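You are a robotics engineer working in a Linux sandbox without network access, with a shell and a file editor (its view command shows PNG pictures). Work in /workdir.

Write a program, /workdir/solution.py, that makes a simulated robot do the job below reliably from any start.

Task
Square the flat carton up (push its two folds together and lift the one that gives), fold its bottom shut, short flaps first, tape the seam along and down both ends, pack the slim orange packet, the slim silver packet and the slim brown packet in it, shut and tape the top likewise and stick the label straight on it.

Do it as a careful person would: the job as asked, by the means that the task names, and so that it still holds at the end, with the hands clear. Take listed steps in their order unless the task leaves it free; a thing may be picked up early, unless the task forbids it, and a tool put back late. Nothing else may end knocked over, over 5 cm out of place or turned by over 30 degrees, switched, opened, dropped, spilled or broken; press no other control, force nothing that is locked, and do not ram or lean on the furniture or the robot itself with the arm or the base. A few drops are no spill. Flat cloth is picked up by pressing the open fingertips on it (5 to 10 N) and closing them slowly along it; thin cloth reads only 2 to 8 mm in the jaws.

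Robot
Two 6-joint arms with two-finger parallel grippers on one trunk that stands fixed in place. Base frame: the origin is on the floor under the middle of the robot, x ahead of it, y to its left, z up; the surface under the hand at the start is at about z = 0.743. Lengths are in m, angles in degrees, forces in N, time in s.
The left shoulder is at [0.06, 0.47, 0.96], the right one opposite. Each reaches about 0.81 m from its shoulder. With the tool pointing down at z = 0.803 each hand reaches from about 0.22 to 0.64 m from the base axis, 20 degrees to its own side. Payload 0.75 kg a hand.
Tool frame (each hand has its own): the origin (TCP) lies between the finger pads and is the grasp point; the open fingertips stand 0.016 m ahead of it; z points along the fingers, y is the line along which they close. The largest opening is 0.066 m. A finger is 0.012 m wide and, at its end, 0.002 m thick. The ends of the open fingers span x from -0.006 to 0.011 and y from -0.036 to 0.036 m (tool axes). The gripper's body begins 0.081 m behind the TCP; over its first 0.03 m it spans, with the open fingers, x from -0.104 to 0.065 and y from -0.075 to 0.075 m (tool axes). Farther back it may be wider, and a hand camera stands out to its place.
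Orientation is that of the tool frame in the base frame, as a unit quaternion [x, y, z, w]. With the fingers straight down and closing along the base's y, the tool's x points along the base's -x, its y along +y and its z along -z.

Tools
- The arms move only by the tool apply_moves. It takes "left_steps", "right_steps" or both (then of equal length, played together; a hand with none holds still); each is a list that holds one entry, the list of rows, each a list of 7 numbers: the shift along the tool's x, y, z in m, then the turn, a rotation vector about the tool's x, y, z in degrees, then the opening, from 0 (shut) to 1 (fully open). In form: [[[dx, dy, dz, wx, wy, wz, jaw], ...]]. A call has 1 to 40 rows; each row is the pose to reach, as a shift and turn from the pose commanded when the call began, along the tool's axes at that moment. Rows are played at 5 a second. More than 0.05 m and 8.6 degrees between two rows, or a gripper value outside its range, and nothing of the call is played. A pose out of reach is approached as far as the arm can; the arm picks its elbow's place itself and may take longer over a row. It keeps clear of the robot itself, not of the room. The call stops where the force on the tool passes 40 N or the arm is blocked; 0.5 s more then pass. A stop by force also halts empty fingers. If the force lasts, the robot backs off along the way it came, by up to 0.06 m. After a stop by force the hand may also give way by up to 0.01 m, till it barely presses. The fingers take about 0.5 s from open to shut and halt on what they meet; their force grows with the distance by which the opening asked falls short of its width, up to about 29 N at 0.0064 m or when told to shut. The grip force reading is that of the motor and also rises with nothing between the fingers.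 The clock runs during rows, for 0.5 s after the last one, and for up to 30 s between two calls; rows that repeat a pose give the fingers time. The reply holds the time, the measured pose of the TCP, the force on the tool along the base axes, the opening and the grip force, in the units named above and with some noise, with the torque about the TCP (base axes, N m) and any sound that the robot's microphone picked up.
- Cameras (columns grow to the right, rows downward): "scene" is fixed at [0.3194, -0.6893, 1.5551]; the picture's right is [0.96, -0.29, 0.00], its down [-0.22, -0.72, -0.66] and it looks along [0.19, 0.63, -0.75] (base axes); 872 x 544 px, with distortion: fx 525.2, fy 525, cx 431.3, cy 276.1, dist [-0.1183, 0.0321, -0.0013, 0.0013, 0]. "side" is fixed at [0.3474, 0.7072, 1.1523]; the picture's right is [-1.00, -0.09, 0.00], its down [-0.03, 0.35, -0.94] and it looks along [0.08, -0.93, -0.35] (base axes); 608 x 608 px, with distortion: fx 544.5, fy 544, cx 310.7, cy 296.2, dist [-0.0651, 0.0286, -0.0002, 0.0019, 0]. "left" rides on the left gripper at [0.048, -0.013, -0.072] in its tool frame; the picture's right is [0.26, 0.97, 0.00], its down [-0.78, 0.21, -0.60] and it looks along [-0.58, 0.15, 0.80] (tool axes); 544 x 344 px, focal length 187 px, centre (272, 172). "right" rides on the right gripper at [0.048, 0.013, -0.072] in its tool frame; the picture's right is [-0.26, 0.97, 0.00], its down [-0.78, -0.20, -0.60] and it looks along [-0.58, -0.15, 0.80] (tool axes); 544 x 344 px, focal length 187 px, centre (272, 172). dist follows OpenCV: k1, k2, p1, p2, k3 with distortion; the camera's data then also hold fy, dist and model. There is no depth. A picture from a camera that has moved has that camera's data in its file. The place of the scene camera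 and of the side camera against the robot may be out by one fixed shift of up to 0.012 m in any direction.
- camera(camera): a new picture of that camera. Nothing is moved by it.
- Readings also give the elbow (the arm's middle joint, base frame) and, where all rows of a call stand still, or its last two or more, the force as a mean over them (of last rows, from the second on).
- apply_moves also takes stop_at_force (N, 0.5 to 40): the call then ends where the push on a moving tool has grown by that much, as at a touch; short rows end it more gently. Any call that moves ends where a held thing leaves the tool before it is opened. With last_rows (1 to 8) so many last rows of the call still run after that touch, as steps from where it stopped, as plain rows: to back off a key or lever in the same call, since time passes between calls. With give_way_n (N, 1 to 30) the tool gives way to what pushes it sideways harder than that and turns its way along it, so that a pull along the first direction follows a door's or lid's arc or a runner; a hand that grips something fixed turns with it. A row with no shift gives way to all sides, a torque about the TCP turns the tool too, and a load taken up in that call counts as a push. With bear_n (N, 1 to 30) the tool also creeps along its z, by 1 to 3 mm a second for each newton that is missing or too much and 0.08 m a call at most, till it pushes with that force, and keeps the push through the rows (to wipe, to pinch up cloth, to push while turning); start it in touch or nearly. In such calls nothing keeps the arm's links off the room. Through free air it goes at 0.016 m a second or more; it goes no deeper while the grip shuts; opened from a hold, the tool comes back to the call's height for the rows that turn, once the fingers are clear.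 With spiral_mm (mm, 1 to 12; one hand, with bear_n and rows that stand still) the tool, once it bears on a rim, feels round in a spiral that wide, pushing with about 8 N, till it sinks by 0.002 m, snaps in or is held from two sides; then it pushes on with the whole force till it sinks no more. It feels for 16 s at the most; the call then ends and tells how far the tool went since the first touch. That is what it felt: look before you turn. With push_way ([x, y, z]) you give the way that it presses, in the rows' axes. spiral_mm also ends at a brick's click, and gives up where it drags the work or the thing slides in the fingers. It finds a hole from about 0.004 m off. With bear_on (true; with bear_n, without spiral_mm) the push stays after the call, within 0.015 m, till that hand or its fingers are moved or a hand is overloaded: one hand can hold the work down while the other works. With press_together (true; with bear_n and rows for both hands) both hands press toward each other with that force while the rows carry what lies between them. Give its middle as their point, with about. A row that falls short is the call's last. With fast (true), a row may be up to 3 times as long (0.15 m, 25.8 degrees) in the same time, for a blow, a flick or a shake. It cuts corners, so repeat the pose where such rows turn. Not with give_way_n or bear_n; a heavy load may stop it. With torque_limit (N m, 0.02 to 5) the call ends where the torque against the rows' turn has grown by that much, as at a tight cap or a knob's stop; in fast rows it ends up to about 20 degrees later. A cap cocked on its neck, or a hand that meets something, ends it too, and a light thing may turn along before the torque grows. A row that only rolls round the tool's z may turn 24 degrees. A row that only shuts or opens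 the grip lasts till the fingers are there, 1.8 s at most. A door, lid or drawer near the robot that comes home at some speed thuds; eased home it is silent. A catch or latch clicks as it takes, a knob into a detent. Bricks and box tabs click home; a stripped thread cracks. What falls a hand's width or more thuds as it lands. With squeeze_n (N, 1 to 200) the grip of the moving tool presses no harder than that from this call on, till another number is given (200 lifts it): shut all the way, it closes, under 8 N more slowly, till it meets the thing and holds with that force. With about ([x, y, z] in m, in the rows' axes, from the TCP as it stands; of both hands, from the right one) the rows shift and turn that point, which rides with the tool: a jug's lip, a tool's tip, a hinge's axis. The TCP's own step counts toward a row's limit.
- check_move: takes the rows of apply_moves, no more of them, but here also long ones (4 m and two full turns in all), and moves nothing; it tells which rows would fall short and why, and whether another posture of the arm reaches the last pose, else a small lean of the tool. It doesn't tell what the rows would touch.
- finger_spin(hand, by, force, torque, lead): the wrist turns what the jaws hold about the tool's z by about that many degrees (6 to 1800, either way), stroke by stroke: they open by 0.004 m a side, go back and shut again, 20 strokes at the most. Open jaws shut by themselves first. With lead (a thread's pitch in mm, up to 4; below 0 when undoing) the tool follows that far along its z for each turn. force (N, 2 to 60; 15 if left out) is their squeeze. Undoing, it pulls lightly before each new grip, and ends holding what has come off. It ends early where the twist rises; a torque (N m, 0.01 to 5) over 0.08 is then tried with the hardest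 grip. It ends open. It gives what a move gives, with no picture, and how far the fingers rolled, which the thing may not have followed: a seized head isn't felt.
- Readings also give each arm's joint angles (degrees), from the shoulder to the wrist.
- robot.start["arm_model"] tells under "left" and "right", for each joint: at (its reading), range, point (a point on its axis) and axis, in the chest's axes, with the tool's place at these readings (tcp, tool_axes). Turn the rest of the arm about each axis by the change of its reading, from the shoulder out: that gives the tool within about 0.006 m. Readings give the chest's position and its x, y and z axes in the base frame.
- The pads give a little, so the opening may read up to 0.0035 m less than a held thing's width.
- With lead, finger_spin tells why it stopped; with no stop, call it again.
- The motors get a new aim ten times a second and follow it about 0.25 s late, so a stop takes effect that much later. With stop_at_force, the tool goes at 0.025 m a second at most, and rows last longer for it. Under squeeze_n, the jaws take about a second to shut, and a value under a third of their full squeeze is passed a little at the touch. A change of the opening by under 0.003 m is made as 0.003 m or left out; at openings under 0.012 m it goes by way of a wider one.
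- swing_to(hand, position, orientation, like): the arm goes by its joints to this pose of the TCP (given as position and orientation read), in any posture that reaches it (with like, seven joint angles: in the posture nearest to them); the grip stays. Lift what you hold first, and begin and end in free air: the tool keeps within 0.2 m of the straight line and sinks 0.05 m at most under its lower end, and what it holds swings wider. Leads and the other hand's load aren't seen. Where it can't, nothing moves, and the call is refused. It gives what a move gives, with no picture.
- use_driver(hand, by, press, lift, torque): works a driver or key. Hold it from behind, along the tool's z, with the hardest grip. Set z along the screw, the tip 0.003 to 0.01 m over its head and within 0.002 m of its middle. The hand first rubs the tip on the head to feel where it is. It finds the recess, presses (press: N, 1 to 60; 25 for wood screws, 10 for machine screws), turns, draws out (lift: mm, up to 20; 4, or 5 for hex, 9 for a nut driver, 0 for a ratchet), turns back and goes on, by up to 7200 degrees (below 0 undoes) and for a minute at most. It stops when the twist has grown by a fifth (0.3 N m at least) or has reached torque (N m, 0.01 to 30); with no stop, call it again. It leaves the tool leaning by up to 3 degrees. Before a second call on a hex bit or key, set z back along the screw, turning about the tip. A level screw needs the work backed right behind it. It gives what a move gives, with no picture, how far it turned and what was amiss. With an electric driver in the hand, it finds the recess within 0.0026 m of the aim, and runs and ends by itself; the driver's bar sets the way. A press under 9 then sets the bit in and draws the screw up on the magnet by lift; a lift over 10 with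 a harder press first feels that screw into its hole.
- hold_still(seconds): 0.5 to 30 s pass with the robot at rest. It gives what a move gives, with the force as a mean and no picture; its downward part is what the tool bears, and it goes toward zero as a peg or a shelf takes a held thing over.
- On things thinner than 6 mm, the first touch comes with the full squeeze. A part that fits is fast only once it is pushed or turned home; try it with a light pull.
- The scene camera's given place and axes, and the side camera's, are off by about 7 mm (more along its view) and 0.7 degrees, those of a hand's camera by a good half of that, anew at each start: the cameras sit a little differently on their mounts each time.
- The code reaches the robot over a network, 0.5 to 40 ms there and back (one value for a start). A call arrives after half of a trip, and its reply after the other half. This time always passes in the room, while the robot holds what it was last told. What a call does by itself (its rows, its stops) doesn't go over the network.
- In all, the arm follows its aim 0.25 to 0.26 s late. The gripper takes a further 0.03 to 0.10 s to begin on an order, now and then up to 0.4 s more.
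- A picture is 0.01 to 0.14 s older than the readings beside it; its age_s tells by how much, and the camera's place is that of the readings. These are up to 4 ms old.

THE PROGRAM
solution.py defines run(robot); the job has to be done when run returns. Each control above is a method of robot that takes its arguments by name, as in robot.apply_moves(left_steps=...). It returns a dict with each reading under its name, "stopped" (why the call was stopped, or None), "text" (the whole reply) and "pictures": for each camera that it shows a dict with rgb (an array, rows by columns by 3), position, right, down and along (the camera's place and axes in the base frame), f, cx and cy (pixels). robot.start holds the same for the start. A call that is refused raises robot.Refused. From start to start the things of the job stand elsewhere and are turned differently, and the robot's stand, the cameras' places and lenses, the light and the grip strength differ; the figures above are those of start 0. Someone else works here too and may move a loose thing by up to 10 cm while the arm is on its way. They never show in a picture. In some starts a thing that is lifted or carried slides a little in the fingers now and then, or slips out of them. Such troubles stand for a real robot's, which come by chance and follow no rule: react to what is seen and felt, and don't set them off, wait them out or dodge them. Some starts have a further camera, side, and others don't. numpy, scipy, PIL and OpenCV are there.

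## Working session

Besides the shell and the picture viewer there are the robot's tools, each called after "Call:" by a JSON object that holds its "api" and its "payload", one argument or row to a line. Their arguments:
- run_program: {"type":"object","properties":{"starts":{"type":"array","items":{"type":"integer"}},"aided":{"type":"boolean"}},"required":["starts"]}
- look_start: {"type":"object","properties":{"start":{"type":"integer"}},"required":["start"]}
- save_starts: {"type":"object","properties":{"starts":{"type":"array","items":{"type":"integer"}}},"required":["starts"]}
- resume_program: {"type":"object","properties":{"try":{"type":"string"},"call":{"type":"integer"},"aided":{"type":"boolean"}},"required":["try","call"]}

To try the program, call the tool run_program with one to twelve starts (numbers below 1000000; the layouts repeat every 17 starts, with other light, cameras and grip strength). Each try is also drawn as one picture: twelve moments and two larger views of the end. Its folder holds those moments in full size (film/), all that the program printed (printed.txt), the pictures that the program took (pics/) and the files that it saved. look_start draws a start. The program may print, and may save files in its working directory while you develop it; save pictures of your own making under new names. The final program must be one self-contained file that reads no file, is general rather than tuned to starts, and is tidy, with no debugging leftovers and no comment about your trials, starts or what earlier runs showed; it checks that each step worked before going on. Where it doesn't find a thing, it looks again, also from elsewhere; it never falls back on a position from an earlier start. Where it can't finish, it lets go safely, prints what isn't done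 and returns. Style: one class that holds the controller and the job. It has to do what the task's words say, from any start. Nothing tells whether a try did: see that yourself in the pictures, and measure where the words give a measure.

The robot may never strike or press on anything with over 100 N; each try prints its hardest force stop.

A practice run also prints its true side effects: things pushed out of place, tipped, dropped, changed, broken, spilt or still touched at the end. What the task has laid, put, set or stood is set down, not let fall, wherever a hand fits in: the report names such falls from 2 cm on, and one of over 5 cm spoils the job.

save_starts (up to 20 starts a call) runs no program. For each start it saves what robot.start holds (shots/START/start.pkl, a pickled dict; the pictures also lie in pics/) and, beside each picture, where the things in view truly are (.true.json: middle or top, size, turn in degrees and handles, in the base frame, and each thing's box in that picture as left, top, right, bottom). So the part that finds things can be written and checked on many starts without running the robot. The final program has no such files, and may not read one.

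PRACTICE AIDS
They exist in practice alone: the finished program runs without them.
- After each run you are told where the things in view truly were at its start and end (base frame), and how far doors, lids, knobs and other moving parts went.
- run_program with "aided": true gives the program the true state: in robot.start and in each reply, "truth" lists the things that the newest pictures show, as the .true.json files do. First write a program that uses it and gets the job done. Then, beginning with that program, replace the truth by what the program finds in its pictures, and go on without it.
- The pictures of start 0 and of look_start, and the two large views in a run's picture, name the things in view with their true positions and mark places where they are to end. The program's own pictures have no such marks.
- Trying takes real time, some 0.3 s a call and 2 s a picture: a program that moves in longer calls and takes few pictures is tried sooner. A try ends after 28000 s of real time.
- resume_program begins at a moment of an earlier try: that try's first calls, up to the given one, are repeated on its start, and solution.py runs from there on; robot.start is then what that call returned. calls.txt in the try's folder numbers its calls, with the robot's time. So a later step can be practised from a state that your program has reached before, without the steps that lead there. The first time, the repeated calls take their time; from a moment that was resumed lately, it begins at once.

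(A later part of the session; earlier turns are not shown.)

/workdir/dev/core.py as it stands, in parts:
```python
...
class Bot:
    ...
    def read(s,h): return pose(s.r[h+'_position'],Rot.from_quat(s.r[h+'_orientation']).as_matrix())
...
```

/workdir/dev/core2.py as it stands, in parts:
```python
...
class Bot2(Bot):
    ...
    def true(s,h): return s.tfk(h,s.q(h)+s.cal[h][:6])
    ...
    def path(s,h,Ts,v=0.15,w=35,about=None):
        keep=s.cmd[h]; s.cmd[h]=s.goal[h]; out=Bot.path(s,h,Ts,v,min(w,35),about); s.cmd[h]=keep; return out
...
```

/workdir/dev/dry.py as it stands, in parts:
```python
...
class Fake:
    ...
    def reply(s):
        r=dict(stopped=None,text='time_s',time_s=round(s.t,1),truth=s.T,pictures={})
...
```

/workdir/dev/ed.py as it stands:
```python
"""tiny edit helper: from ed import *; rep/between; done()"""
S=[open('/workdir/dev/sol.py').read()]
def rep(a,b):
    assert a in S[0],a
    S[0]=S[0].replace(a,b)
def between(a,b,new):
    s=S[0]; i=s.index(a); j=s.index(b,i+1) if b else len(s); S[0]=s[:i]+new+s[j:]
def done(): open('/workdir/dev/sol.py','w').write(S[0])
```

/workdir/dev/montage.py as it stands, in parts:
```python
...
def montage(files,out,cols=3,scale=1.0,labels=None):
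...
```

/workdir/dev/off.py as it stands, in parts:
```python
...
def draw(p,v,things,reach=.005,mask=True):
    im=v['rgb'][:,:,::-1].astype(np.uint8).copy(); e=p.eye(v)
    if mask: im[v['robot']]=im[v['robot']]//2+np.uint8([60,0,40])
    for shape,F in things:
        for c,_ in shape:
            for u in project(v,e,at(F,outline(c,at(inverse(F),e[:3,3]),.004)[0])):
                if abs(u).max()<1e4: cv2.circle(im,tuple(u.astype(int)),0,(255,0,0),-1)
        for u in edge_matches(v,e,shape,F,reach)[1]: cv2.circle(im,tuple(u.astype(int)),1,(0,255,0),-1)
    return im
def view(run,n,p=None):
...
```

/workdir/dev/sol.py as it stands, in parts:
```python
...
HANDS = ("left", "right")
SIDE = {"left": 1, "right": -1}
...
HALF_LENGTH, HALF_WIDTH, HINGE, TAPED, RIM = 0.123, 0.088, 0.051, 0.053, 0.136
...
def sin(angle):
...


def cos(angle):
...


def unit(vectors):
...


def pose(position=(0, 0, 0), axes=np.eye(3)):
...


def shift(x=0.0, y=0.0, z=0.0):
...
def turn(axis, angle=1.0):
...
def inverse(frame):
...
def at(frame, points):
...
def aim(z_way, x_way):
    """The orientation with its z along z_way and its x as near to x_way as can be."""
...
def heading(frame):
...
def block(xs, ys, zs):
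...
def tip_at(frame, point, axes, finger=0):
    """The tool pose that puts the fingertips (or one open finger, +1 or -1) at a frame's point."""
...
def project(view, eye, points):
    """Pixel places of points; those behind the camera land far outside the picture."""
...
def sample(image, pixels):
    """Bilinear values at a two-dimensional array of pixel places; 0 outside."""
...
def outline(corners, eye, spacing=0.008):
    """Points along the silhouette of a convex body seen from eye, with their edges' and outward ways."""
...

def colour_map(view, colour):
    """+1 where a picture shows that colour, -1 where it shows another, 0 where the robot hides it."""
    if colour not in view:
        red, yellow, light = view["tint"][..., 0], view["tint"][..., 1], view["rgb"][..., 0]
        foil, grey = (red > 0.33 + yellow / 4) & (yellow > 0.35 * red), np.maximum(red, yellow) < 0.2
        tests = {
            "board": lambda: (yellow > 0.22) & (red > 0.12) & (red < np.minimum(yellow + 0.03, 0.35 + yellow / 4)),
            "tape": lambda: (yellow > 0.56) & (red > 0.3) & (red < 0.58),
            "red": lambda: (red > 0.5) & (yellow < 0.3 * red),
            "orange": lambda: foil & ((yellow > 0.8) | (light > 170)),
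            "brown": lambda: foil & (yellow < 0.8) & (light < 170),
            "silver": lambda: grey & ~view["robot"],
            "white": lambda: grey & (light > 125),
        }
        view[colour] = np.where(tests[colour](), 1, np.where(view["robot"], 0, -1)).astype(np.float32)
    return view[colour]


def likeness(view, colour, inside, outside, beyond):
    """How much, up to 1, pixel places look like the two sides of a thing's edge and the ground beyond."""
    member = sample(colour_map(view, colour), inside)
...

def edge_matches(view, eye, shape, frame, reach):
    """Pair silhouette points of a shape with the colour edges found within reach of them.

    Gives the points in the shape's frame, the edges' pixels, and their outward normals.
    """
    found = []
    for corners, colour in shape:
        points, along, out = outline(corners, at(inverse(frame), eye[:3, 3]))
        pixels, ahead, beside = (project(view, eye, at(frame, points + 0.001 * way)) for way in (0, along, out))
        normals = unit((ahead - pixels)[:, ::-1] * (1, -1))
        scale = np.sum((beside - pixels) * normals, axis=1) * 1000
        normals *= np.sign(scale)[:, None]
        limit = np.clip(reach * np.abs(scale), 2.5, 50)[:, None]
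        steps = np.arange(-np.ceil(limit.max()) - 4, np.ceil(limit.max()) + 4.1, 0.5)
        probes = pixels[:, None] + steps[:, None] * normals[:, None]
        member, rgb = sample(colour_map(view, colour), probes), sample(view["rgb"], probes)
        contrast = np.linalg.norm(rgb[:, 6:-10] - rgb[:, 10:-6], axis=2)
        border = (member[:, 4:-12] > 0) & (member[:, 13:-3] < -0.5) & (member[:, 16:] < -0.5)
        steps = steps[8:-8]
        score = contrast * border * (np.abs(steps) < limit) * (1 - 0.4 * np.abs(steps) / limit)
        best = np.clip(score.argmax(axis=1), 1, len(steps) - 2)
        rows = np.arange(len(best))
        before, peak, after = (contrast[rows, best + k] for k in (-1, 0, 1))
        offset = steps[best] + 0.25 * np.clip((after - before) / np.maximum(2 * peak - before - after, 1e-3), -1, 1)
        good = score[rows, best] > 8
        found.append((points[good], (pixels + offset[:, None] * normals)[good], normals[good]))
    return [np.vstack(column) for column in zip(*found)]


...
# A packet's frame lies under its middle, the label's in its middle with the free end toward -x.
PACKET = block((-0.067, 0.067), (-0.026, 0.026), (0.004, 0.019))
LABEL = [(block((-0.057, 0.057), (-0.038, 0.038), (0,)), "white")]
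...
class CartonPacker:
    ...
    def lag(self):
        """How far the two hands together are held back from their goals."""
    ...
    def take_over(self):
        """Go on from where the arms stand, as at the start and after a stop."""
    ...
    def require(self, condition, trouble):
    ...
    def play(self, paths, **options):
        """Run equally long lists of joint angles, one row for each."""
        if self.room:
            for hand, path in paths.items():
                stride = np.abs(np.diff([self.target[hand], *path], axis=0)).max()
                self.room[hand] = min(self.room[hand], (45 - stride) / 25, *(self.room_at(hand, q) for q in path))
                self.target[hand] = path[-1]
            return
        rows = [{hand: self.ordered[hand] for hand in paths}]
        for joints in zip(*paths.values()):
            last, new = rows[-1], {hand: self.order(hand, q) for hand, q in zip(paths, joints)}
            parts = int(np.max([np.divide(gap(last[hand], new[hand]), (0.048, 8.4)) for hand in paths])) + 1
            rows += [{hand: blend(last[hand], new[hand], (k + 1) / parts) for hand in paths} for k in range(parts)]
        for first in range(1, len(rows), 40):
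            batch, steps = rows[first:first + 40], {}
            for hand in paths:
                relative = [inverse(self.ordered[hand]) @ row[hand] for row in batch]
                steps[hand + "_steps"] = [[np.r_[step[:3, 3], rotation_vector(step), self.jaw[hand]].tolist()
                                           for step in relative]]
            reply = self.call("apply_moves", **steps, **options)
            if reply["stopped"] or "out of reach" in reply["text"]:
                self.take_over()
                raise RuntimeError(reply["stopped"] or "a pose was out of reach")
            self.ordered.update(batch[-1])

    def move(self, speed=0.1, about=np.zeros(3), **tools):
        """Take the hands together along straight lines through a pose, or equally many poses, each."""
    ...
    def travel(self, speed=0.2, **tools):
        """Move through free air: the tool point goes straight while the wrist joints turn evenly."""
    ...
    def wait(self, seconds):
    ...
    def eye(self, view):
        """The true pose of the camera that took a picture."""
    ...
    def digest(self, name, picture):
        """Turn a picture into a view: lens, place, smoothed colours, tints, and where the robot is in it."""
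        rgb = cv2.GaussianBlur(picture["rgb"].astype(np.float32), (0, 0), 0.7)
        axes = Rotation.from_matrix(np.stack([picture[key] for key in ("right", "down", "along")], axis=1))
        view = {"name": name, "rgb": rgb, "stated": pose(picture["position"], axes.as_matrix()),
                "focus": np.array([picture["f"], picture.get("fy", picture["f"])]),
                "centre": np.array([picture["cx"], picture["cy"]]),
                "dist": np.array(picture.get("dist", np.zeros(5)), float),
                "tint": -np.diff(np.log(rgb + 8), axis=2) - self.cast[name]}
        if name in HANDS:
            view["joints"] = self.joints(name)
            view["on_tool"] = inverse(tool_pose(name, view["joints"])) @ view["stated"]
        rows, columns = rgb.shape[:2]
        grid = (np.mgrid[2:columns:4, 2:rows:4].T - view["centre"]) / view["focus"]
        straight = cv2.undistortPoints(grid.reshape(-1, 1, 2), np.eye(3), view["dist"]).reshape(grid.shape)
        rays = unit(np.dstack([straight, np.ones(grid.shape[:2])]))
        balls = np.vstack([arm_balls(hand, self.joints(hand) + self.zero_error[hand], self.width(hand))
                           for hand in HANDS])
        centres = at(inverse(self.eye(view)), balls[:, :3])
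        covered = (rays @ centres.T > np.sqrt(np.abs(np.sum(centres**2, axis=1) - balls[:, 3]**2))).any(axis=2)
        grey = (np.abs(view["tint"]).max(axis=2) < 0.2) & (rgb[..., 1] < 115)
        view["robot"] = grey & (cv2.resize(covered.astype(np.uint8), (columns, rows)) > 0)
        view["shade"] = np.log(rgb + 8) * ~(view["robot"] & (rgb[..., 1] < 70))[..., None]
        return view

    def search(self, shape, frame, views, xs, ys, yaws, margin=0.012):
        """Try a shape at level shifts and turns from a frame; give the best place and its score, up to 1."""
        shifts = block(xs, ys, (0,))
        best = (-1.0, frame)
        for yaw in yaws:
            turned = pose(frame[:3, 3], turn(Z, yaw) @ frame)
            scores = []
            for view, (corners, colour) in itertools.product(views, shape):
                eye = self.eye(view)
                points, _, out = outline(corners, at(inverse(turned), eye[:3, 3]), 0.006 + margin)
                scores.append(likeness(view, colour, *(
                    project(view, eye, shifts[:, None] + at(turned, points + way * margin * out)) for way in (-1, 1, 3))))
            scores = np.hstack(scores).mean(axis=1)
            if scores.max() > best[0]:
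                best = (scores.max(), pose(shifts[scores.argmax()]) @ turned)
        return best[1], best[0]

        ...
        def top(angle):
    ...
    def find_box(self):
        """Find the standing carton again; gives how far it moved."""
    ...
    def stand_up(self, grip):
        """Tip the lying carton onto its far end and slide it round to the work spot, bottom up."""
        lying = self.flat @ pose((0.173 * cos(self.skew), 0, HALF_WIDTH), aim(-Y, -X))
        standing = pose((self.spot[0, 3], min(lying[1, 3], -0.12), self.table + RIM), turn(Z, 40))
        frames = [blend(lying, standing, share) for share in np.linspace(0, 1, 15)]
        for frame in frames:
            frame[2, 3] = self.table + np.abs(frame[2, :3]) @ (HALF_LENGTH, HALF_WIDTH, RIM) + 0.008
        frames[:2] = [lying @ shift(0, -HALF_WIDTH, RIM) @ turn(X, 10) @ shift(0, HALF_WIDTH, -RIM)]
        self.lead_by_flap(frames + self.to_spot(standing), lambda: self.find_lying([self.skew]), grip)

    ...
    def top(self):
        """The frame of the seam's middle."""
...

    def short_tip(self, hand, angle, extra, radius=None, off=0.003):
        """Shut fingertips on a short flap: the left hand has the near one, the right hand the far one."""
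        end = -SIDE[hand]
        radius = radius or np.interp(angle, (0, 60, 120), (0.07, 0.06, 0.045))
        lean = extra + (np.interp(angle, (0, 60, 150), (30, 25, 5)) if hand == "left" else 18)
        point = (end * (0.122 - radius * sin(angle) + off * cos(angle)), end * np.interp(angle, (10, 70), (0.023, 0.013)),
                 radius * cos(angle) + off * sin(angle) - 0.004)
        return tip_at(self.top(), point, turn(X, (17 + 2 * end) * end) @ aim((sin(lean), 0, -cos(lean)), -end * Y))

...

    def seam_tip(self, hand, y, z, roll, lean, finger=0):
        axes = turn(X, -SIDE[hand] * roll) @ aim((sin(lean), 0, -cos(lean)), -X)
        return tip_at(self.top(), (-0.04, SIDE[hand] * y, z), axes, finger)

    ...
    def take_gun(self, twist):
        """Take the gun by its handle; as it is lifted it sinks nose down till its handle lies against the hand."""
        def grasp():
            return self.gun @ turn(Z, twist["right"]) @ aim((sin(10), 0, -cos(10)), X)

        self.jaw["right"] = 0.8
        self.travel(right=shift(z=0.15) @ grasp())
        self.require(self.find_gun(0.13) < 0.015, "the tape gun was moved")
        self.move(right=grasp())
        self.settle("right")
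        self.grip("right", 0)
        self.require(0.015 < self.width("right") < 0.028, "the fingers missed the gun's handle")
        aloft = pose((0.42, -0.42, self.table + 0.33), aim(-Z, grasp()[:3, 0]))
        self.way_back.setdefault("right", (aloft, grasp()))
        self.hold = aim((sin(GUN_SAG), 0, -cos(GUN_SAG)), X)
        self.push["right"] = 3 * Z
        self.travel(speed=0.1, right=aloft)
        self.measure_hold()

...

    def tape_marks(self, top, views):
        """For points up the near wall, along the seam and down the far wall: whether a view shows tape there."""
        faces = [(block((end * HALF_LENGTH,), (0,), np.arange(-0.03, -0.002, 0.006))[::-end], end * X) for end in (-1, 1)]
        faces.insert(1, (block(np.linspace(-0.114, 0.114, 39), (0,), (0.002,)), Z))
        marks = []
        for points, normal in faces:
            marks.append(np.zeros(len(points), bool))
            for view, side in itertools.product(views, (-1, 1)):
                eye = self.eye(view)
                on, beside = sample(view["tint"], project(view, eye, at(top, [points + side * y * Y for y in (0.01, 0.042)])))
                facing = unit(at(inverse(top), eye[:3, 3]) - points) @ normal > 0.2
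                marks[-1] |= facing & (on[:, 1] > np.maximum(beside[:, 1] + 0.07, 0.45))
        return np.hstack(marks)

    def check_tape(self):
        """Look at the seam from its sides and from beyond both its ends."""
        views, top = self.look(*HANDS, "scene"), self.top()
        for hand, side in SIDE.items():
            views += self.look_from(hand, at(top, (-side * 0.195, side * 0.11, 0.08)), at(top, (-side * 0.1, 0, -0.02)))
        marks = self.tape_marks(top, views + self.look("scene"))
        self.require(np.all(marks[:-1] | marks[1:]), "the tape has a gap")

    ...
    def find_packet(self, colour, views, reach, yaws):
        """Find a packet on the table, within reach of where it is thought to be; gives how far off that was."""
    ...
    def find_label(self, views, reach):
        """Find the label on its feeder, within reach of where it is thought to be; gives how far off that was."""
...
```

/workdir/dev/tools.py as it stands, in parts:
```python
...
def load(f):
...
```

```bash
cd /workdir/dev
./L 054_16 297 302 170; grep -E "box 29[0-9]" ../runs/054_start16/out.txt; ./L 054_6 364 369 170; grep -E "box 36[0-9]" ../runs/054_start6/out.txt; grep -E "pack:111[79]" ../runs/054_start2/log.txt | cut -c1-150;  sed -n '/recover:549/,$p' ../runs/054_start6/out.txt | grep -E "^!!|^Could" | cut -c1-150 | head; ls ../runs/054_start6/film ../runs/054_start2/film | tr '\n' ' '; grep -E "^(365|369) " ../runs/054_start6/calls.txt
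```

```text
298 pack:1117 move | l e 5,-7,28 F -4,10,6 w66 | c 0.466,-0.002,0.787 y-25 t90 w90 b91,90,90,90 t-0,0,6,1 the left wrist leant on something, up to 26 N
299 pack:1118 settle | l e 6,-9,28 F -4,11,9 w66 | c 0.466,-0.003,0.787 y-25 t90 w90 b91,90,90,90 t-0,0,6,1 the left wrist leant on something, up to 29 N
300 pack:1118 settle | l e 6,-9,27 F -4,12,12 w66 | c 0.466,-0.003,0.787 y-25 t90 w90 b91,90,90,90 t-0,0,7,1 the left wrist leant on something, up to 34 N hardest press o
301 pack:1118 settle | l e 6,-9,27 F -0,11,13 w66 | c 0.466,-0.003,0.787 y-25 t90 w90 b91,90,90,90 t-0,0,7,1 the left wrist leant on something, up to 36 N hardest press o
302 pack:1119 move | l e 7,-9,53 F 1,1,0 w66 | c 0.467,-0.004,0.787 y-25 t90 w90 b91,90,90,90 t-0,0,5,1 the left wrist leant on something, up to 47 N hardest press of bas
365 pack:1117 move | l e 4,-7,28 F -3,11,6 w66 | c 0.459,-0.012,0.785 y-26 t90 w90 b90,90,90,90 t0,1,6,1 the left wrist leant on something, up to 25 N
366 pack:1118 settle | l e 7,-10,27 F -2,9,8 w66 | c 0.460,-0.013,0.785 y-26 t90 w90 b90,90,90,90 t0,1,7,1 the left wrist leant on something, up to 33 N hardest press of 
367 pack:1118 settle | l e 7,-10,28 F 2,6,9 w66 | c 0.460,-0.013,0.785 y-26 t90 w90 b90,90,90,90 t0,1,7,1 the left wrist leant on something, up to 33 N hardest press of b
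368 pack:1118 settle | l e 7,-11,26 F 3,6,11 w66 | c 0.460,-0.013,0.785 y-26 t90 w90 b90,90,90,90 t0,1,7,1 the left wrist leant on something, up to 36 N hardest press of 
369 pack:1119 move | l e 9,-10,53 F 1,1,1 w66 | c 0.461,-0.015,0.785 y-26 t90 w90 b90,90,90,90 t0,1,6,1 the left wrist leant on something, up to 46 N hardest press of bas
294 pack:1117 move | l e -1,1,1 F 0,-0,1 w66 | c 0.452,-0.002,0.787 y-25 t90 w89 b90,90,90,90 t0,-0,0,1
298 pack:1119 move | l e -2,1,-2 F -1,2,1 w66 | c 0.452,-0.002,0.787 y-25 t90 w89 b90,90,90,90 t0,-0,0,1
338 pack:1117 move | l e -0,-1,1 F 1,0,1 w66 | c 0.452,-0.002,0.787 y-25 t90 w89 b90,90,90,90 t0,-0,0,1
342 pack:1119 move | l e -2,2,0 F -1,1,1 w66 | c 0.452,-0.002,0.787 y-25 t90 w89 b90,90,90,90 t0,-0,0,1
382 pack:1117 move | l e 0,-1,0 F 1,1,0 w66 | c 0.452,-0.002,0.787 y-25 t90 w89 b90,90,90,90 t0,-0,0,1
386 pack:1119 move | l e 2,1,4 F -3,2,2 w66 | c 0.452,-0.002,0.787 y-25 t90 w89 b90,90,90,90 t0,-0,0,1
!! 393 ['pack_packet:1266', 'pack:1119', 'move:469'] c 0.460,-0.017,0.785 y-25 t90 w90 b90,90,90,90 t0,1,7,1
Couldn't pack the silver packet: stopped in row 2 (left hand): the arm was blocked (hand on something outside); the commanded pose is now the measured
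!! 416 ['pack_packet:1266', 'pack:1118', 'settle:504'] c 0.460,-0.020,0.785 y-25 t90 w90 b90,90,90,90 t0,1,7,1
Couldn't pack the silver packet: stopped in row 1 (left hand): the arm was blocked (hand on something outside); the commanded pose is now the measured
!! 445 ['pack_packet:1266', 'pack:1126', 'move:467', 'solve:396'] c 0.451,-0.030,0.785 y-21 t90 w90 b90,90,90,90 t0,1,1,1
Couldn't pack the silver packet: the left hand can't get there
!! 488 ['pack_packet:1266', 'pack:1119', 'move:469'] c 0.460,-0.015,0.785 y-26 t90 w90 b90,90,90,90 t0,1,6,1
Couldn't pack the silver packet: stopped in row 3 (left hand): the arm was blocked (hand on something outside); the commanded pose is now the measured
../runs/054_start2/film: 00_0s.png 01_109s.png 02_192s.png 03_342s.png 04_447s.png 05_543s.png 06_661s.png 07_725s.png 08_763s.png 09_822s.png 10_839s.png 11_920s.png  ../runs/054_start6/film: 00_0s.png 01_86s.png 02_130s.png 03_229s.png 04_349s.png 05_443s.png 06_488s.png 07_515s.png 08_621s.png 09_723s.png 10_751s.png 11_795s.png 365 604.8 s apply_moves
369 608.0 s apply_moves
```

```bash
cd /workdir/dev; cat > tt.py <<'E'
from off import *
import re,os
def truebox(T,p0,off):
    t=T['flat carton']; F=pose([*(np.add(t['centre'],off)[:2]),t['centre'][2]+off[2]],turn(Z,t['yaw']))
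    return min([F@shift(0,k*.0865)@turn(Z,a) for k in(-1,1) for a in(0,180)],key=lambda B:np.linalg.norm(B[:2,3]-(.42,-.08))+abs(heading(B)+25)/1000)
for r in sys.argv[1:]:
    st=pickle.load(open(sorted(glob.glob(f'/workdir/runs/{r}/state_*.pkl'))[0],'rb'))
    for n in re.findall(r'tape (\d+)',open(f'/workdir/runs/{r}/out.txt').read())[:2]:
        n=int(n); o=''
        for k,end in((n-4,-1),(n-1,1)):
            while not os.path.exists(f'/workdir/runs/{r}/v{k:03d}.pkl'): k-=1
            p,v=view(r,k); top=truebox(v['truth'],p,st['offset'])@shift(z=HINGE)
            pts=block((end*HALF_LENGTH,),(0,),np.arange(-.03,-.002,.006))
            a=[sample(v['tint'],project(v,p.eye(v),at(top,[pts+y*Y])))[0].mean(0) for y in(-.045,-.01,.01,.045)]
            o+=' | '+' '.join('%.2f,%.2f'%tuple(x) for x in a)+' L%d'%sample(v['rgb'],project(v,p.eye(v),at(top,[pts])))[0].mean(0)[0]
        print(r,n,o)
E
OMP_NUM_THREADS=1 python tt.py 054_start1 054_start2 054_start6 054_start16
```

```text
054_start1 246  | 0.26,0.33 0.49,0.98 0.49,1.01 0.25,0.33 L142 | 0.28,0.41 0.39,0.45 0.39,0.45 0.29,0.41 L111
054_start1 351  | 0.26,0.35 0.50,0.97 0.50,0.99 0.26,0.34 L133 | 0.28,0.40 0.39,0.45 0.39,0.45 0.28,0.41 L117
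054_start2 245  | 0.23,0.30 0.47,0.96 0.46,0.94 0.23,0.31 L138 | 0.27,0.38 0.43,0.61 0.44,0.59 0.27,0.38 L115
054_start2 513  | 0.24,0.31 0.46,0.90 0.46,0.88 0.23,0.31 L134 | 0.26,0.37 0.43,0.60 0.43,0.60 0.26,0.37 L113
054_start6 273  | 0.25,0.32 0.47,0.94 0.47,0.93 0.25,0.33 L150 | 0.26,0.38 0.41,0.55 0.40,0.53 0.26,0.38 L132
054_start16 249  | 0.25,0.34 0.49,0.96 0.48,0.96 0.26,0.33 L138 | 0.27,0.39 0.42,0.57 0.42,0.57 0.27,0.40 L116
```

```bash
cd /workdir/dev; python - <<'E'
from ed import *
between("    def tape_marks(self","    def check_tape",'''    def tape_marks(self, top, views):
        """For points up the near wall, along the seam and down the far wall: whether a view shows tape there."""
        depths = np.arange(-0.03, -0.002, 0.006)
        marks = []
        for points, normal in ((block((-HALF_LENGTH,), (0,), depths), -X),
                               (block(np.linspace(-0.114, 0.114, 39), (0,), (0.002,)), Z),
                               (block((HALF_LENGTH,), (0,), depths[::-1]), X)):
            marks.append(np.zeros(len(points), bool))
            for view, side in itertools.product(views, (-Y, Y)):
                eye, rows = self.eye(view), at(top, [points + 0.01 * side, points + 0.042 * side])
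                on, beside = sample(view["tint"], project(view, eye, rows)).sum(axis=2)
                facing = unit(at(inverse(top), eye[:3, 3]) - points) @ normal > 0.2
                marks[-1] |= facing & (beside > 0.4) & (on > beside + 0.08)
        return np.hstack(marks)

''')
between("    def short_tip(self","    def seam_tip",'''    def short_tip(self, hand, angle, extra, radius=None, off=0.002):
        """Shut fingertips on a short flap: the left hand has the near one, the right hand the far one.

        They push off centre, the way that squares the carton up.
        """
        end = -SIDE[hand]
        radius = radius or np.interp(angle, (0, 60, 120), (0.07, 0.058, 0.045))
        lean = extra + (np.interp(angle, (0, 60, 150), (30, 25, 5)) if hand == "left" else 18)
        if hand == "right":
            off += np.interp(angle, (0, 60), (lean / 1500, 0.001))
        point = (end * (0.122 - radius * sin(angle) + off * cos(angle)),
                 end * np.interp(angle, (10, 70), (0.02, 0.013)), radius * cos(angle) + off * sin(angle) - 0.004)
        return tip_at(self.top(), point, turn(X, 17 * end + 2) @ aim((sin(lean), 0, -cos(lean)), -end * Y))

    def fold_short_flaps(self, leans):
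        """Bend both short flaps deep into the box and hold them, so that they spring back to level."""
        def bend(start, end, newtons):
            self.push = {hand: newtons * self.box[:3, :3] @ (SIDE[hand] * cos(end), 0, -sin(end)) for hand in HANDS}
            self.move(speed=0.08, **{hand: [self.short_tip(hand, angle, extra) for angle in np.linspace(start, end, 5)]
                                     for hand in HANDS})

        extra = leans["right"]
        self.jaw = {hand: 0.0 for hand in HANDS}
        self.travel(**{hand: self.short_tip(hand, 0, extra, 0.125, 0.02) for hand in HANDS})
        self.require(self.find_box() < 0.015, "the box was moved")
        self.move(**{hand: self.short_tip(hand, 0, extra, off=0.016) for hand in HANDS})
        self.flaps_up = 2
        for angle in range(0, 150, 30):
            bend(angle, angle + 30, 4)
            self.require(self.lag() < 0.06, "the short flaps catch on the long ones")
        self.wait(10)
        bend(150, 110, 1)
        bend(110, 70, 0)
        self.move(**{hand: self.short_tip(hand, 20, extra, 0.125) for hand in HANDS})

''')
rep('''            if reply["stopped"] or "out of reach" in reply["text"]:
                self.take_over()
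                raise RuntimeError(reply["stopped"] or "a pose was out of reach")
            self.ordered.update(batch[-1])
''','''            if reply["stopped"]:
                self.take_over()
                raise RuntimeError(reply["stopped"])
            self.ordered.update(batch[-1])
            self.require("out of reach" not in reply["text"], "a pose was out of reach")
''')
rep("pose((0.173 * cos(self.skew), 0, HALF_WIDTH), aim(-Y, -X))","pose((HALF_WIDTH * cos(self.skew), 0, HALF_WIDTH), aim(-Y, -X))")
rep("pose((0.42, -0.42, self.table + 0.33)","pose((0.44, -0.39, self.table + 0.33)")
done()
E
grep -h -E "^  packet" ../runs/054_*/out.txt | cut -c10- | tr '\n' ';'; cat tp.py | head -40; python - <<'E'
import json,glob
T={}
for f in glob.glob('/workdir/shots/3/pics/*.true.json'):
    for t in json.load(open(f))['things']: T[t['name']]=t
for k in T:
    if 'packet' in k or 'label' in k or 'gun' in k: print(T[k])
E
```

```text
orange 294 err 5,21 -4 score 0.15;orange 297 err 1,-3 0 score 0.40;orange 318 err 7,19 -5 score 0.18;orange 321 err 2,-1 2 score 0.37;orange 341 err 2,24 2 score 0.11;orange 344 err 3,-2 2 score 0.47;orange 371 err -110,-275 -74 score 0.00;orange 387 err -112,-276 -75 score 0.00;orange 290 err -11,48 -4 score 0.13;orange 293 err -2,-4 -1 score 0.52;silver 334 err 141,-142 -87 score 0.33;silver 337 err 28,48 2 score 0.58;brown 378 err -1,7 -0 score 0.28;brown 381 err -0,-3 -2 score 0.52;orange 318 err 41,43 89 score 0.13;orange 321 err 3,-7 2 score 0.47;silver 361 err 101,-131 1 score 0.39;silver 364 err 0,-1 1 score 0.40;silver 385 err 73,-131 1 score 0.33;silver 388 err 0,-1 1 score 0.38;silver 409 err -226,159 -89 score 0.38;silver 412 err 0,-1 1 score 0.36;silver 432 err 97,-131 1 score 0.39;silver 435 err -1,-0 1 score 0.36;silver 480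 err 80,-130 6 score 0.33;silver 483 err 1,-2 -1 score 0.37;import sys,re; sys.path.insert(0,'/workdir/dev')
from off import *
ims=[]; seen=set()
for d in sorted(glob.glob('/workdir/runs/0[34]*'),reverse=True):
    run=d.split('/')[-1]; s=run.split('start')[1]
    try: L=[int(l.split()[0]) for l in open(d+'/log.txt') if re.match(r'\d+\s+look',l)]
    except: continue
    st=glob.glob(d+'/state_[67]?.pkl')
    if not L or not st or s in seen: continue
    seen.add(s); st=pickle.load(open(st[0],'rb')); p,v=view(run,L[0]); _,w=view(run,L[1],p); T=v['truth']; things=[]; out=[]; t0=time.time()
    for c in('orange','silver','brown','label'):
        t=T[f'slim {c} packet' if c!='label' else c]; sh=[(PACKET,c)] if c!='label' else LABEL; z=.075*(c=='label')
        G=pose([*np.add(t['centre'],st['offset'])[:2],st['table']+z],turn(Z,t['yaw']+90*(c=='label')))
        F,sc=p.pinpoint(sh,shift(.43+2*z,.24,st['table']+z),[v,w],.24,range(-90,90,8) if not z else range(-56,57,8)); E=inverse(G)@F; things.append((sh,F))
        out.append('%s %.2f (%.0f %.0f %.0f)'%(c[0],sc,*E[:2,3]*1000,(heading(E)+90)%180-90))
    print(run,*out,round(time.time()-t0),sep=' | '); ims.append(draw(p,v,things,1e-4,False))
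montage(ims,'/workdir/v/m.png',3,0.95)
{'name': 'slim orange packet', 'centre': [0.356, 0.145, 0.756], 'size': [0.136, 0.053, 0.023], 'yaw': -88.0, 'tilt': 0, 'foot_top_z': [0.745, 0.768]}
{'name': 'slim silver packet', 'centre': [0.44, 0.206, 0.756], 'size': [0.136, 0.053, 0.023], 'yaw': -87.0, 'tilt': 0, 'foot_top_z': [0.745, 0.768], 'box': [0, 64, 13, 91]}
{'name': 'slim brown packet', 'centre': [0.55, 0.158, 0.756], 'size': [0.136, 0.053, 0.023], 'yaw': -91.0, 'tilt': 0, 'foot_top_z': [0.745, 0.768], 'box': [0, 117, 11, 139]}
{'name': 'label', 'centre': [0.641, 0.147, 0.82], 'size': [0.076, 0.114, 0.0], 'yaw': -94.0, 'tilt': 0, 'foot_top_z': [0.819, 0.821]}
```

```bash
cd /workdir/dev; cat > pd.py <<'E'
"""packet data: sets of views with truth"""
from off import *
import re,os
def state(r): return pickle.load(open(sorted(glob.glob(f'/workdir/runs/{r}/state_*.pkl'),key=lambda f:int(f.split('_')[-1][:-4]))[1],'rb'))
def goods(r,which=0):
    n=[int(l.split()[0]) for l in open(f'/workdir/runs/{r}/log.txt') if 'view_goods' in l and l.strip().endswith('scene')][which]
    p,a=view(r,n-4); return p,[a,view(r,n-1,p)[1],view(r,n,p)[1]]
def true(st,T,name,z=0,spin=0):
    t=T[name]; return pose([*np.add(t['centre'],st['offset'])[:2],st['table']+z],turn(Z,t['yaw']+spin))
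RUNS=[os.path.basename(d) for d in sorted(glob.glob('/workdir/runs/05[14]_*'))]
COL=('orange','silver','brown')
if __name__=='__main__':
    ims=[]
    for r in RUNS[:9]:
        st=state(r); p,V=goods(r); v=V[1]
        ims.append(draw(p,v,[([(PACKET,c)],true(st,V[2]['truth'],f'slim {c} packet')) for c in COL],1e-5,False))
    montage(ims,'/workdir/v/m.png',3,0.95)
E
sed -i 's/for u in edge_matches(v,e,shape,F,reach)\[1\]:/for u in edge_matches(v,e,shape,F,reach)[1] if reach>1e-4 else []:/' off.py; OMP_NUM_THREADS=1 python pd.py
```

```text
(no output)
```

View /workdir/v/m.png

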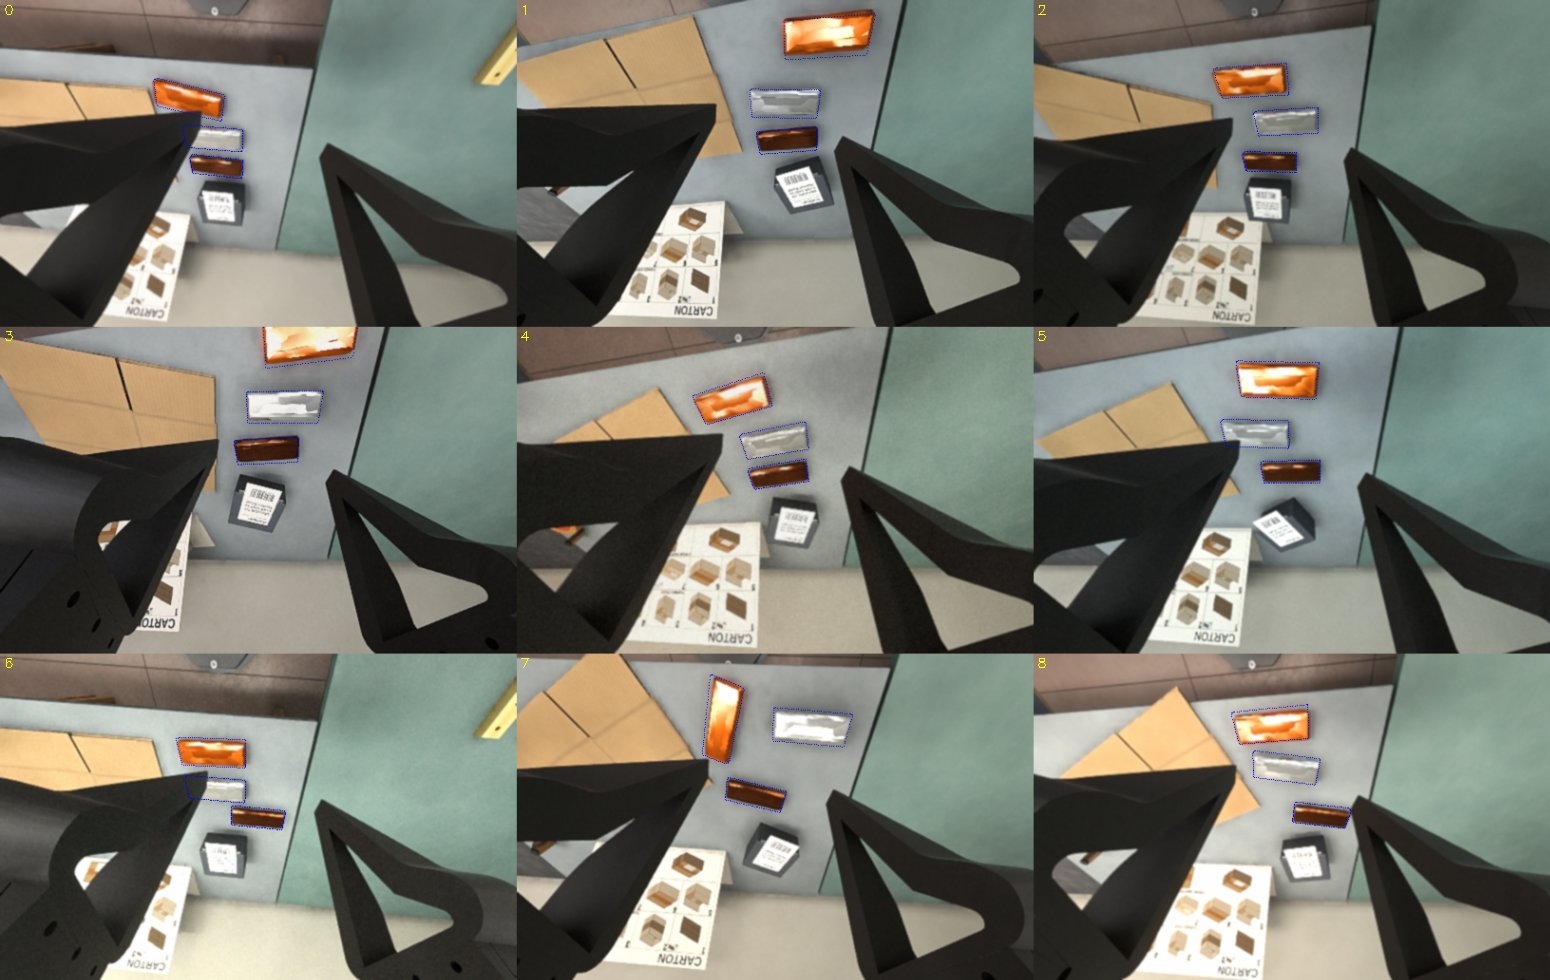

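```bash
cd /workdir/dev; cat > pd2.py <<'E'
from pd import *
IN=block(np.linspace(-.06,.06,21),np.linspace(-.02,.02,9),(.018,)); OUT=np.vstack([block(np.linspace(-.07,.07,21),(-.04,.04),(0.008,)),block((-.085,.085),np.linspace(-.03,.03,9),(0.008,))])
pc=lambda a:'/'.join('%.2f'%x for x in np.percentile(a,(15,50,85)))
ims=[]
for r in RUNS:
    st=state(r); p,V=goods(r); o=''
    for v in V[0],V[2]:
        F=true(st,V[2]['truth'],'slim silver packet')
        for P in IN,OUT:
            u=project(v,p.eye(v),at(F,P)[None]); t=sample(v['tint'],u)[0]; l=sample(v['rgb'],u)[0][:,1]; ok=(l>60)&(t.sum(1)<.35)
            o+=' | '+(pc(t[ok].sum(1))+' r%.2f'%np.median(t[ok,0])+' L%d/%d'%tuple(np.percentile(l[ok],(15,85))) if ok.any() else '-')
    print(r[4:],o)
    for l in open(f'/workdir/runs/{r}/log.txt'):
        if ' pack:' in l and l.strip().endswith('look left') and len(ims)<9:
            p,v=view(r,int(l.split()[0])); ims.append(draw(p,v,[([(PACKET,c)],true(st,v['truth'],f'slim {c} packet')) for c in COL],1e-5,False))
montage(ims[:3]+ims[6:],'/workdir/v/m.png',3,0.8)
E
OMP_NUM_THREADS=1 python pd2.py
```

```text
start0  | 0.08/0.10/0.11 r0.04 L164/199 | 0.02/0.02/0.02 r0.01 L148/171 | 0.10/0.12/0.12 r0.04 L122/140 | 0.00/0.01/0.01 r0.00 L150/183
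start10  | 0.03/0.05/0.06 r0.04 L138/254 | -0.01/-0.01/0.00 r-0.00 L122/153 | 0.04/0.09/0.10 r0.04 L113/176 | -0.04/-0.03/-0.02 r-0.01 L81/113
start3  | 0.04/0.05/0.08 r0.03 L141/226 | -0.01/-0.00/0.00 r-0.00 L132/148 | 0.05/0.10/0.12 r0.04 L68/100 | -0.03/-0.01/0.06 r-0.01 L69/136
start7  | 0.02/0.06/0.09 r0.03 L111/241 | 0.01/0.01/0.02 r0.00 L137/158 | 0.06/0.06/0.07 r0.04 L65/67 | 0.06/0.06/0.07 r0.04 L66/67
start1  | -0.01/0.02/0.06 r0.02 L205/248 | 0.01/0.02/0.02 r0.01 L148/182 | - | -
start13  | 0.05/0.06/0.07 r0.05 L176/254 | -0.01/-0.00/0.00 r-0.00 L132/145 | 0.06/0.08/0.08 r0.03 L87/106 | -0.03/-0.02/-0.01 r-0.01 L118/135
start16  | 0.08/0.10/0.12 r0.05 L187/236 | 0.02/0.02/0.03 r0.01 L171/202 | 0.11/0.12/0.13 r0.04 L118/137 | 0.00/0.01/0.02 r-0.00 L146/173
start2  | -0.02/-0.02/0.07 r0.01 L167/254 | -0.00/0.00/0.00 r-0.00 L158/165 | 0.03/0.09/0.10 r0.03 L102/163 | -0.02/-0.02/-0.01 r-0.01 L105/123
start4  | -0.01/0.00/0.07 r0.01 L207/254 | 0.03/0.03/0.03 r0.01 L170/197 | 0.04/0.07/0.08 r0.03 L156/209 | 0.02/0.03/0.05 r0.01 L145/164
start6  | 0.02/0.06/0.10 r0.03 L109/192 | -0.00/0.00/0.01 r0.00 L167/183 | 0.05/0.06/0.07 r0.04 L74/77 | 0.05/0.06/0.07 r0.04 L72/78
```

View /workdir/v/m.png

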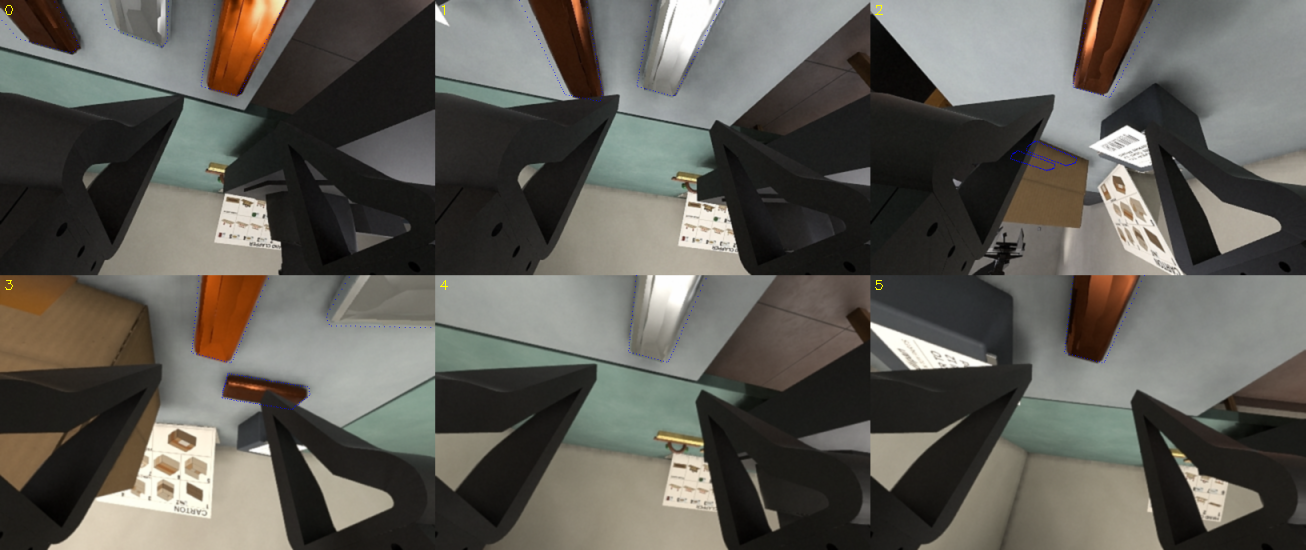

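```bash
cd /workdir/dev; cp sol.py sol_055.py; python - <<'E'
from ed import *
between("def colour_map(","def edge_matches",'''def colour_map(view, colour):
    """+1 where a picture shows that colour, -1 where it shows another, 0 where the robot hides it."""
    if colour not in view:
        red, yellow, light = view["tint"][..., 0], view["tint"][..., 1], view["rgb"][..., 0]
        foil, warmth = (red > 0.33 + yellow / 5) & (yellow > 0.35 * red), red + yellow - view["table tint"]
        tests = {
            "board": lambda: (yellow > 0.22) & (red > 0.12) & (red < np.minimum(yellow + 0.03, 0.35 + yellow / 4)),
            "tape": lambda: (yellow > 0.56) & (red > 0.3) & (red < 0.58),
            "red": lambda: (red > 0.5) & (yellow < 0.3 * red),
            "orange": lambda: foil & (yellow > np.minimum(red + 0.1, 0.8)),
            "brown": lambda: foil & (yellow < np.minimum(red + 0.1, 0.8)),
            "silver": lambda: (warmth > 0.035) & (warmth < 0.2) & (light > 60) & ~view["robot"],
            "white": lambda: (warmth > 0.035) & (warmth < 0.25) & (light > 130),
        }
        other = np.where((light > 232) & (colour not in ("board", "tape", "red")), 0.6, view["robot"] - 1.0)
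        view[colour] = np.where(tests[colour](), 1, other).astype(np.float32)
    return view[colour]


''')
rep('''        view["shade"] = np.log(rgb + 8) * ~(view["robot"] & (rgb[..., 1] < 70))[..., None]
''','''        ground = project(view, self.eye(view), block(np.arange(0.34, 0.7, 0.02), np.arange(-0.2, 0.3, 0.02), (0.74,))[None])
        tints = sample(view["tint"], ground)[sample(rgb, ground)[..., 0] > 90].sum(axis=1)
        view["table tint"] = np.percentile([0, *tints[np.abs(tints) < 0.1]], 40)
''')
rep('''                scores.append(likeness(view, colour, *(
                    project(view, eye, shifts[:, None] + at(turned, points + way * margin * out)) for way in (-1, 1, 3))))
''','''                inside, outside = (sample(colour_map(view, colour), project(view, eye, shifts[:, None] + ring))
                                   for ring in at(turned, [points - margin * out, points + margin * out]))
                scores.append(inside - np.maximum(outside, 0))
''')
rep("PACKET = block((-0.067, 0.067), (-0.026, 0.026), (0.004, 0.019))","""PACKET = np.vstack([block((-0.067, 0.067), (-0.025, 0.025), (0.0115,)),
                    block((-0.057, 0.057), (-0.021, 0.021), (0.002, 0.021))])""")
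done()
E
cat > pd3.py <<'E'
from pd import *
for r in RUNS[int(sys.argv[1])::2]:
    st=state(r); p,V=goods(r); p.table=st['table']; T=V[2]['truth']; out=[]; t0=time.time()
    pin=p.pinpoint; sc=[0]
    def pp(*a): F,s=pin(*a); sc[0]=s; return F,s
    p.pinpoint=pp; p.require=lambda *a:0
    p.label=shift(.55,.25,p.table+.075); p.find_label(V,.26); E=inverse(true(st,T,'label',.075,90))@p.label; out.append('L %.2f (%.0f %.0f %.0f)'%(sc[0],*E[:2,3]*1000,heading(E)))
    for c in COL:
        p.packet=shift(.42,.24,p.table); p.find_packet(c,V,.24,range(-90,90,9)); E=inverse(true(st,T,f'slim {c} packet'))@p.packet
        out.append('%s %.2f (%.0f %.0f %.0f)'%(c[0],sc[0],*E[:2,3]*1000,(heading(E)+90)%180-90))
    print(r[4:],'%.2f %.2f'%(V[0]['table tint'],V[2]['table tint']),*out,round(time.time()-t0),sep=' | ')
E
export OMP_NUM_THREADS=1; python pd3.py 0 > /tmp/a & python pd3.py 1; wait; cat /tmp/a
```

```text
start10 | 0.01 -0.02 | L 1.00 (-3 4 1) | o 0.49 (-2 6 -1) | s 0.51 (-3 -4 2) | b 0.84 (-0 -5 -1) | 5
start7 | 0.01 -0.01 | L 0.75 (-6 1 -1) | o 0.13 (-1 5 0) | s 0.39 (4 4 1) | b 0.66 (-1 -4 1) | 4
start13 | -0.00 -0.01 | L 0.84 (-0 1 -1) | o 0.11 (1 -6 -2) | s 0.39 (1 3 1) | b 0.63 (0 2 -1) | 4
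start2 | -0.00 -0.01 | L 0.46 (-1 -1 -0) | o 0.38 (1 -2 -2) | s 0.24 (5 -0 1) | b 0.63 (-0 0 -0) | 4
start6 | 0.00 -0.00 | L 0.47 (-6 4 1) | o 0.08 (1 -1 1) | s 0.33 (2 -2 2) | b 0.50 (0 -4 0) | 4
start0 | 0.02 0.01 | L 0.42 (-3 1 -1) | o 0.09 (3 -6 -1) | s 0.62 (1 0 0) | b 0.59 (3 1 -0) | 5
start3 | -0.00 -0.02 | L 0.84 (-3 2 2) | o 0.13 (6 -4 -0) | s 0.58 (2 -0 1) | b 0.67 (3 1 1) | 4
start1 | 0.02 0.02 | L 0.40 (1 1 1) | o 0.01 (7 7 -1) | s 0.34 (6 4 1) | b 0.55 (1 1 -0) | 4
start16 | 0.03 0.01 | L 0.54 (-0 0 0) | o 0.19 (1 -3 1) | s 0.71 (-6 0 -1) | b 0.56 (-2 -3 -1) | 4
start4 | 0.02 0.03 | L 0.33 (5 -1 1) | o 0.18 (-0 2 -1) | s 0.27 (11 4 1) | b 0.48 (-0 -7 1) | 4
```

```bash
cd /workdir/dev; cat > pd4.py <<'E'
from pd import *
IN=np.vstack([block(np.linspace(-.06,.06,21),(-.018,.018),(.016,))])
for r in RUNS[::2]:
    st=state(r); p,V=goods(r); o=''
    for c in 'orange','brown':
      for v in V[0],V[2]:
        F=true(st,V[2]['truth'],f'slim {c} packet'); u=project(v,p.eye(v),at(F,IN)[None]); t=sample(v['tint'],u)[0]; l=sample(v['rgb'],u)[0][:,0]; ok=(t[:,0]>.3)&(l<232)
        o+=' | '+(' '.join('/'.join(f%x for x in np.percentile(a,(10,50,90))) for a,f in((t[ok,0],'%.2f'),(t[ok,1],'%.2f'),(l[ok],'%d'))) if ok.any() else '-')
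    print(r[9:],o.replace('0.','.'))
E
OMP_NUM_THREADS=1 python pd4.py
```

```text
0  | .63/.63/.63 .58/.58/.58 137/137/137 | .74/.79/.81 .96/1.14/1.32 111/120/125 | .40/.50/.64 .27/.37/.56 76/91/191 | .50/.54/.60 .38/.43/.53 50/55/85
3  | - | - | .50/.59/.61 .38/.49/.54 54/74/176 | .35/.63/.67 .21/.52/.61 35/37/52
1  | - | .37/.59/.71 .26/.52/.75 105/109/113 | .36/.61/.65 .29/.51/.61 68/75/169 | .40/.51/.53 .28/.44/.48 41/42/50
16  | - | .49/.74/.77 .37/.89/1.11 101/104/107 | .54/.60/.65 .43/.52/.63 66/93/162 | .47/.52/.59 .38/.44/.51 41/47/52
4  | - | .47/.60/.75 .50/.65/1.10 152/210/229 | .53/.59/.62 .40/.50/.57 65/90/129 | .39/.51/.64 .23/.35/.57 55/63/77
```

```bash
cd /workdir/dev; python - <<'E'
from ed import *
between("            scores = []\n            for view, (corners","            if scores.max() > best[0]",'''            scores = np.mean([likeness(view, self.eye(view), shape, turned, shifts, margin) for view in views], axis=0)
''')
rep("def edge_matches(",'''def likeness(view, eye, shape, frame, shifts, margin):
    """For each shift of a frame: how well, from 0 to 1, a shape's colours end at its silhouette."""
    scores = []
    for corners, colour in shape:
        points, _, out = outline(corners, at(inverse(frame), eye[:3, 3]), 0.006 + margin)
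        inside, outside = (sample(colour_map(view, colour), project(view, eye, shifts[:, None] + ring))
                           for ring in at(frame, [points - margin * out, points + margin * out]))
        scores.append(inside - np.maximum(outside, 0))
    return np.maximum(np.hstack(scores).mean(axis=1), 0)


def edge_matches(''')
done()
E
export OMP_NUM_THREADS=1; python pd3.py 0 > /tmp/a & python pd3.py 1; wait; cat /tmp/a
cat > pd5.py <<'E'
from pd import *
for r in sys.argv[1:]:
    st=state(r); L=open(f'/workdir/runs/{r}/log.txt').read(); out=[]
    for c,n in re.findall(r'packet (\w+) (\d+) err',open(f'/workdir/runs/{r}/out.txt').read())[:6]:
        n=int(n); p,v=view(r,n); V=[v]; G=true(st,v['truth'],f'slim {c} packet'); p.obstacles=st['obstacles']; p.require=lambda *a:0; pin=p.pinpoint; sc=[0]
        def pp(*a): F,s=pin(*a); sc[0]=s; return F,s
        p.pinpoint=pp
        if v['name']=='scene': V+=[view(r,n-k,p)[1] for k in (1,4)]; p.packet=shift(.42,.24,st['table']); p.find_packet(c,V,.24,range(-90,90,9))
        else: p.packet=G; p.find_packet(c,V,.1,range(-16,17,8))
        E=inverse(G)@p.packet; out.append('%s%d %.2f (%.0f %.0f %.0f)'%(c[0],len(V),sc[0],*E[:2,3]*1000,(heading(E)+90)%180-90))
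    print(r[4:],*out,sep=' | ')
E
python pd5.py 051_start7 054_start2 054_start6 054_start16
```

```text
start10 | 0.01 -0.02 | L 1.00 (-3 4 1) | o 0.49 (-2 -0 -3) | s 0.51 (-3 -4 1) | b 0.84 (-0 -5 -1) | 4
start7 | 0.01 -0.01 | L 0.75 (-6 1 -1) | o 0.13 (-1 5 0) | s 0.40 (1 -0 0) | b 0.66 (-1 -4 1) | 4
start13 | -0.00 -0.01 | L 0.84 (-0 1 -1) | o 0.10 (2 -8 -0) | s 0.40 (1 4 0) | b 0.64 (1 1 -0) | 4
start2 | -0.00 -0.01 | L 0.46 (-1 -1 -0) | o 0.38 (1 -2 -1) | s 0.25 (5 -1 1) | b 0.64 (-0 0 -0) | 4
start6 | 0.00 -0.00 | L 0.47 (-6 4 1) | o 0.13 (6 -7 -1) | s 0.34 (2 -2 2) | b 0.51 (0 -4 0) | 4
start0 | 0.02 0.01 | L 0.42 (-3 1 -1) | o 0.09 (4 -5 2) | s 0.62 (1 0 0) | b 0.59 (3 1 -0) | 4
start3 | -0.00 -0.02 | L 0.84 (-3 2 2) | o 0.13 (6 -4 -0) | s 0.59 (2 -0 0) | b 0.68 (3 2 0) | 4
start1 | 0.02 0.02 | L 0.25 (62 -101 15) | o 0.12 (-142 348 70) | s 0.34 (6 4 1) | b 0.55 (1 1 -0) | 4
start16 | 0.03 0.01 | L 0.54 (-0 0 0) | o 0.21 (1 -2 1) | s 0.71 (-1 3 -1) | b 0.56 (-2 -1 -1) | 4
start4 | 0.02 0.03 | L 0.38 (4 -1 -0) | o 0.19 (133 178 21) | s 0.27 (10 8 -0) | b 0.52 (1 -7 -1) | 4
start7 | o3 0.08 (17 5 0) | o1 0.64 (4 6 2) | s3 0.38 (-3 5 -4) | s1 0.50 (7 6 -1) | b3 0.66 (-3 -4 0) | b1 0.67 (3 -4 1)
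start2 | o3 0.46 (0 4 2) | o1 0.61 (-1 1 1) | s3 0.24 (9 -6 0) | s1 0.50 (6 -0 0) | b3 0.59 (-0 0 0) | b1 0.66 (6 -0 -1)
start6 | o3 0.25 (2 -5 -1) | o1 0.65 (-3 -5 4) | s3 0.38 (2 -2 1) | s1 0.47 (-6 -3 1) | s3 0.36 (7 -2 1) | s1 0.47 (-7 -3 1)
start16 | o3 0.20 (2 -1 -1) | o1 0.64 (-4 2 -2) | o3 0.21 (1 -3 -0) | o1 0.64 (-3 1 2) | o3 0.19 (2 -1 -3) | o1 0.64 (-3 3 -3)
```

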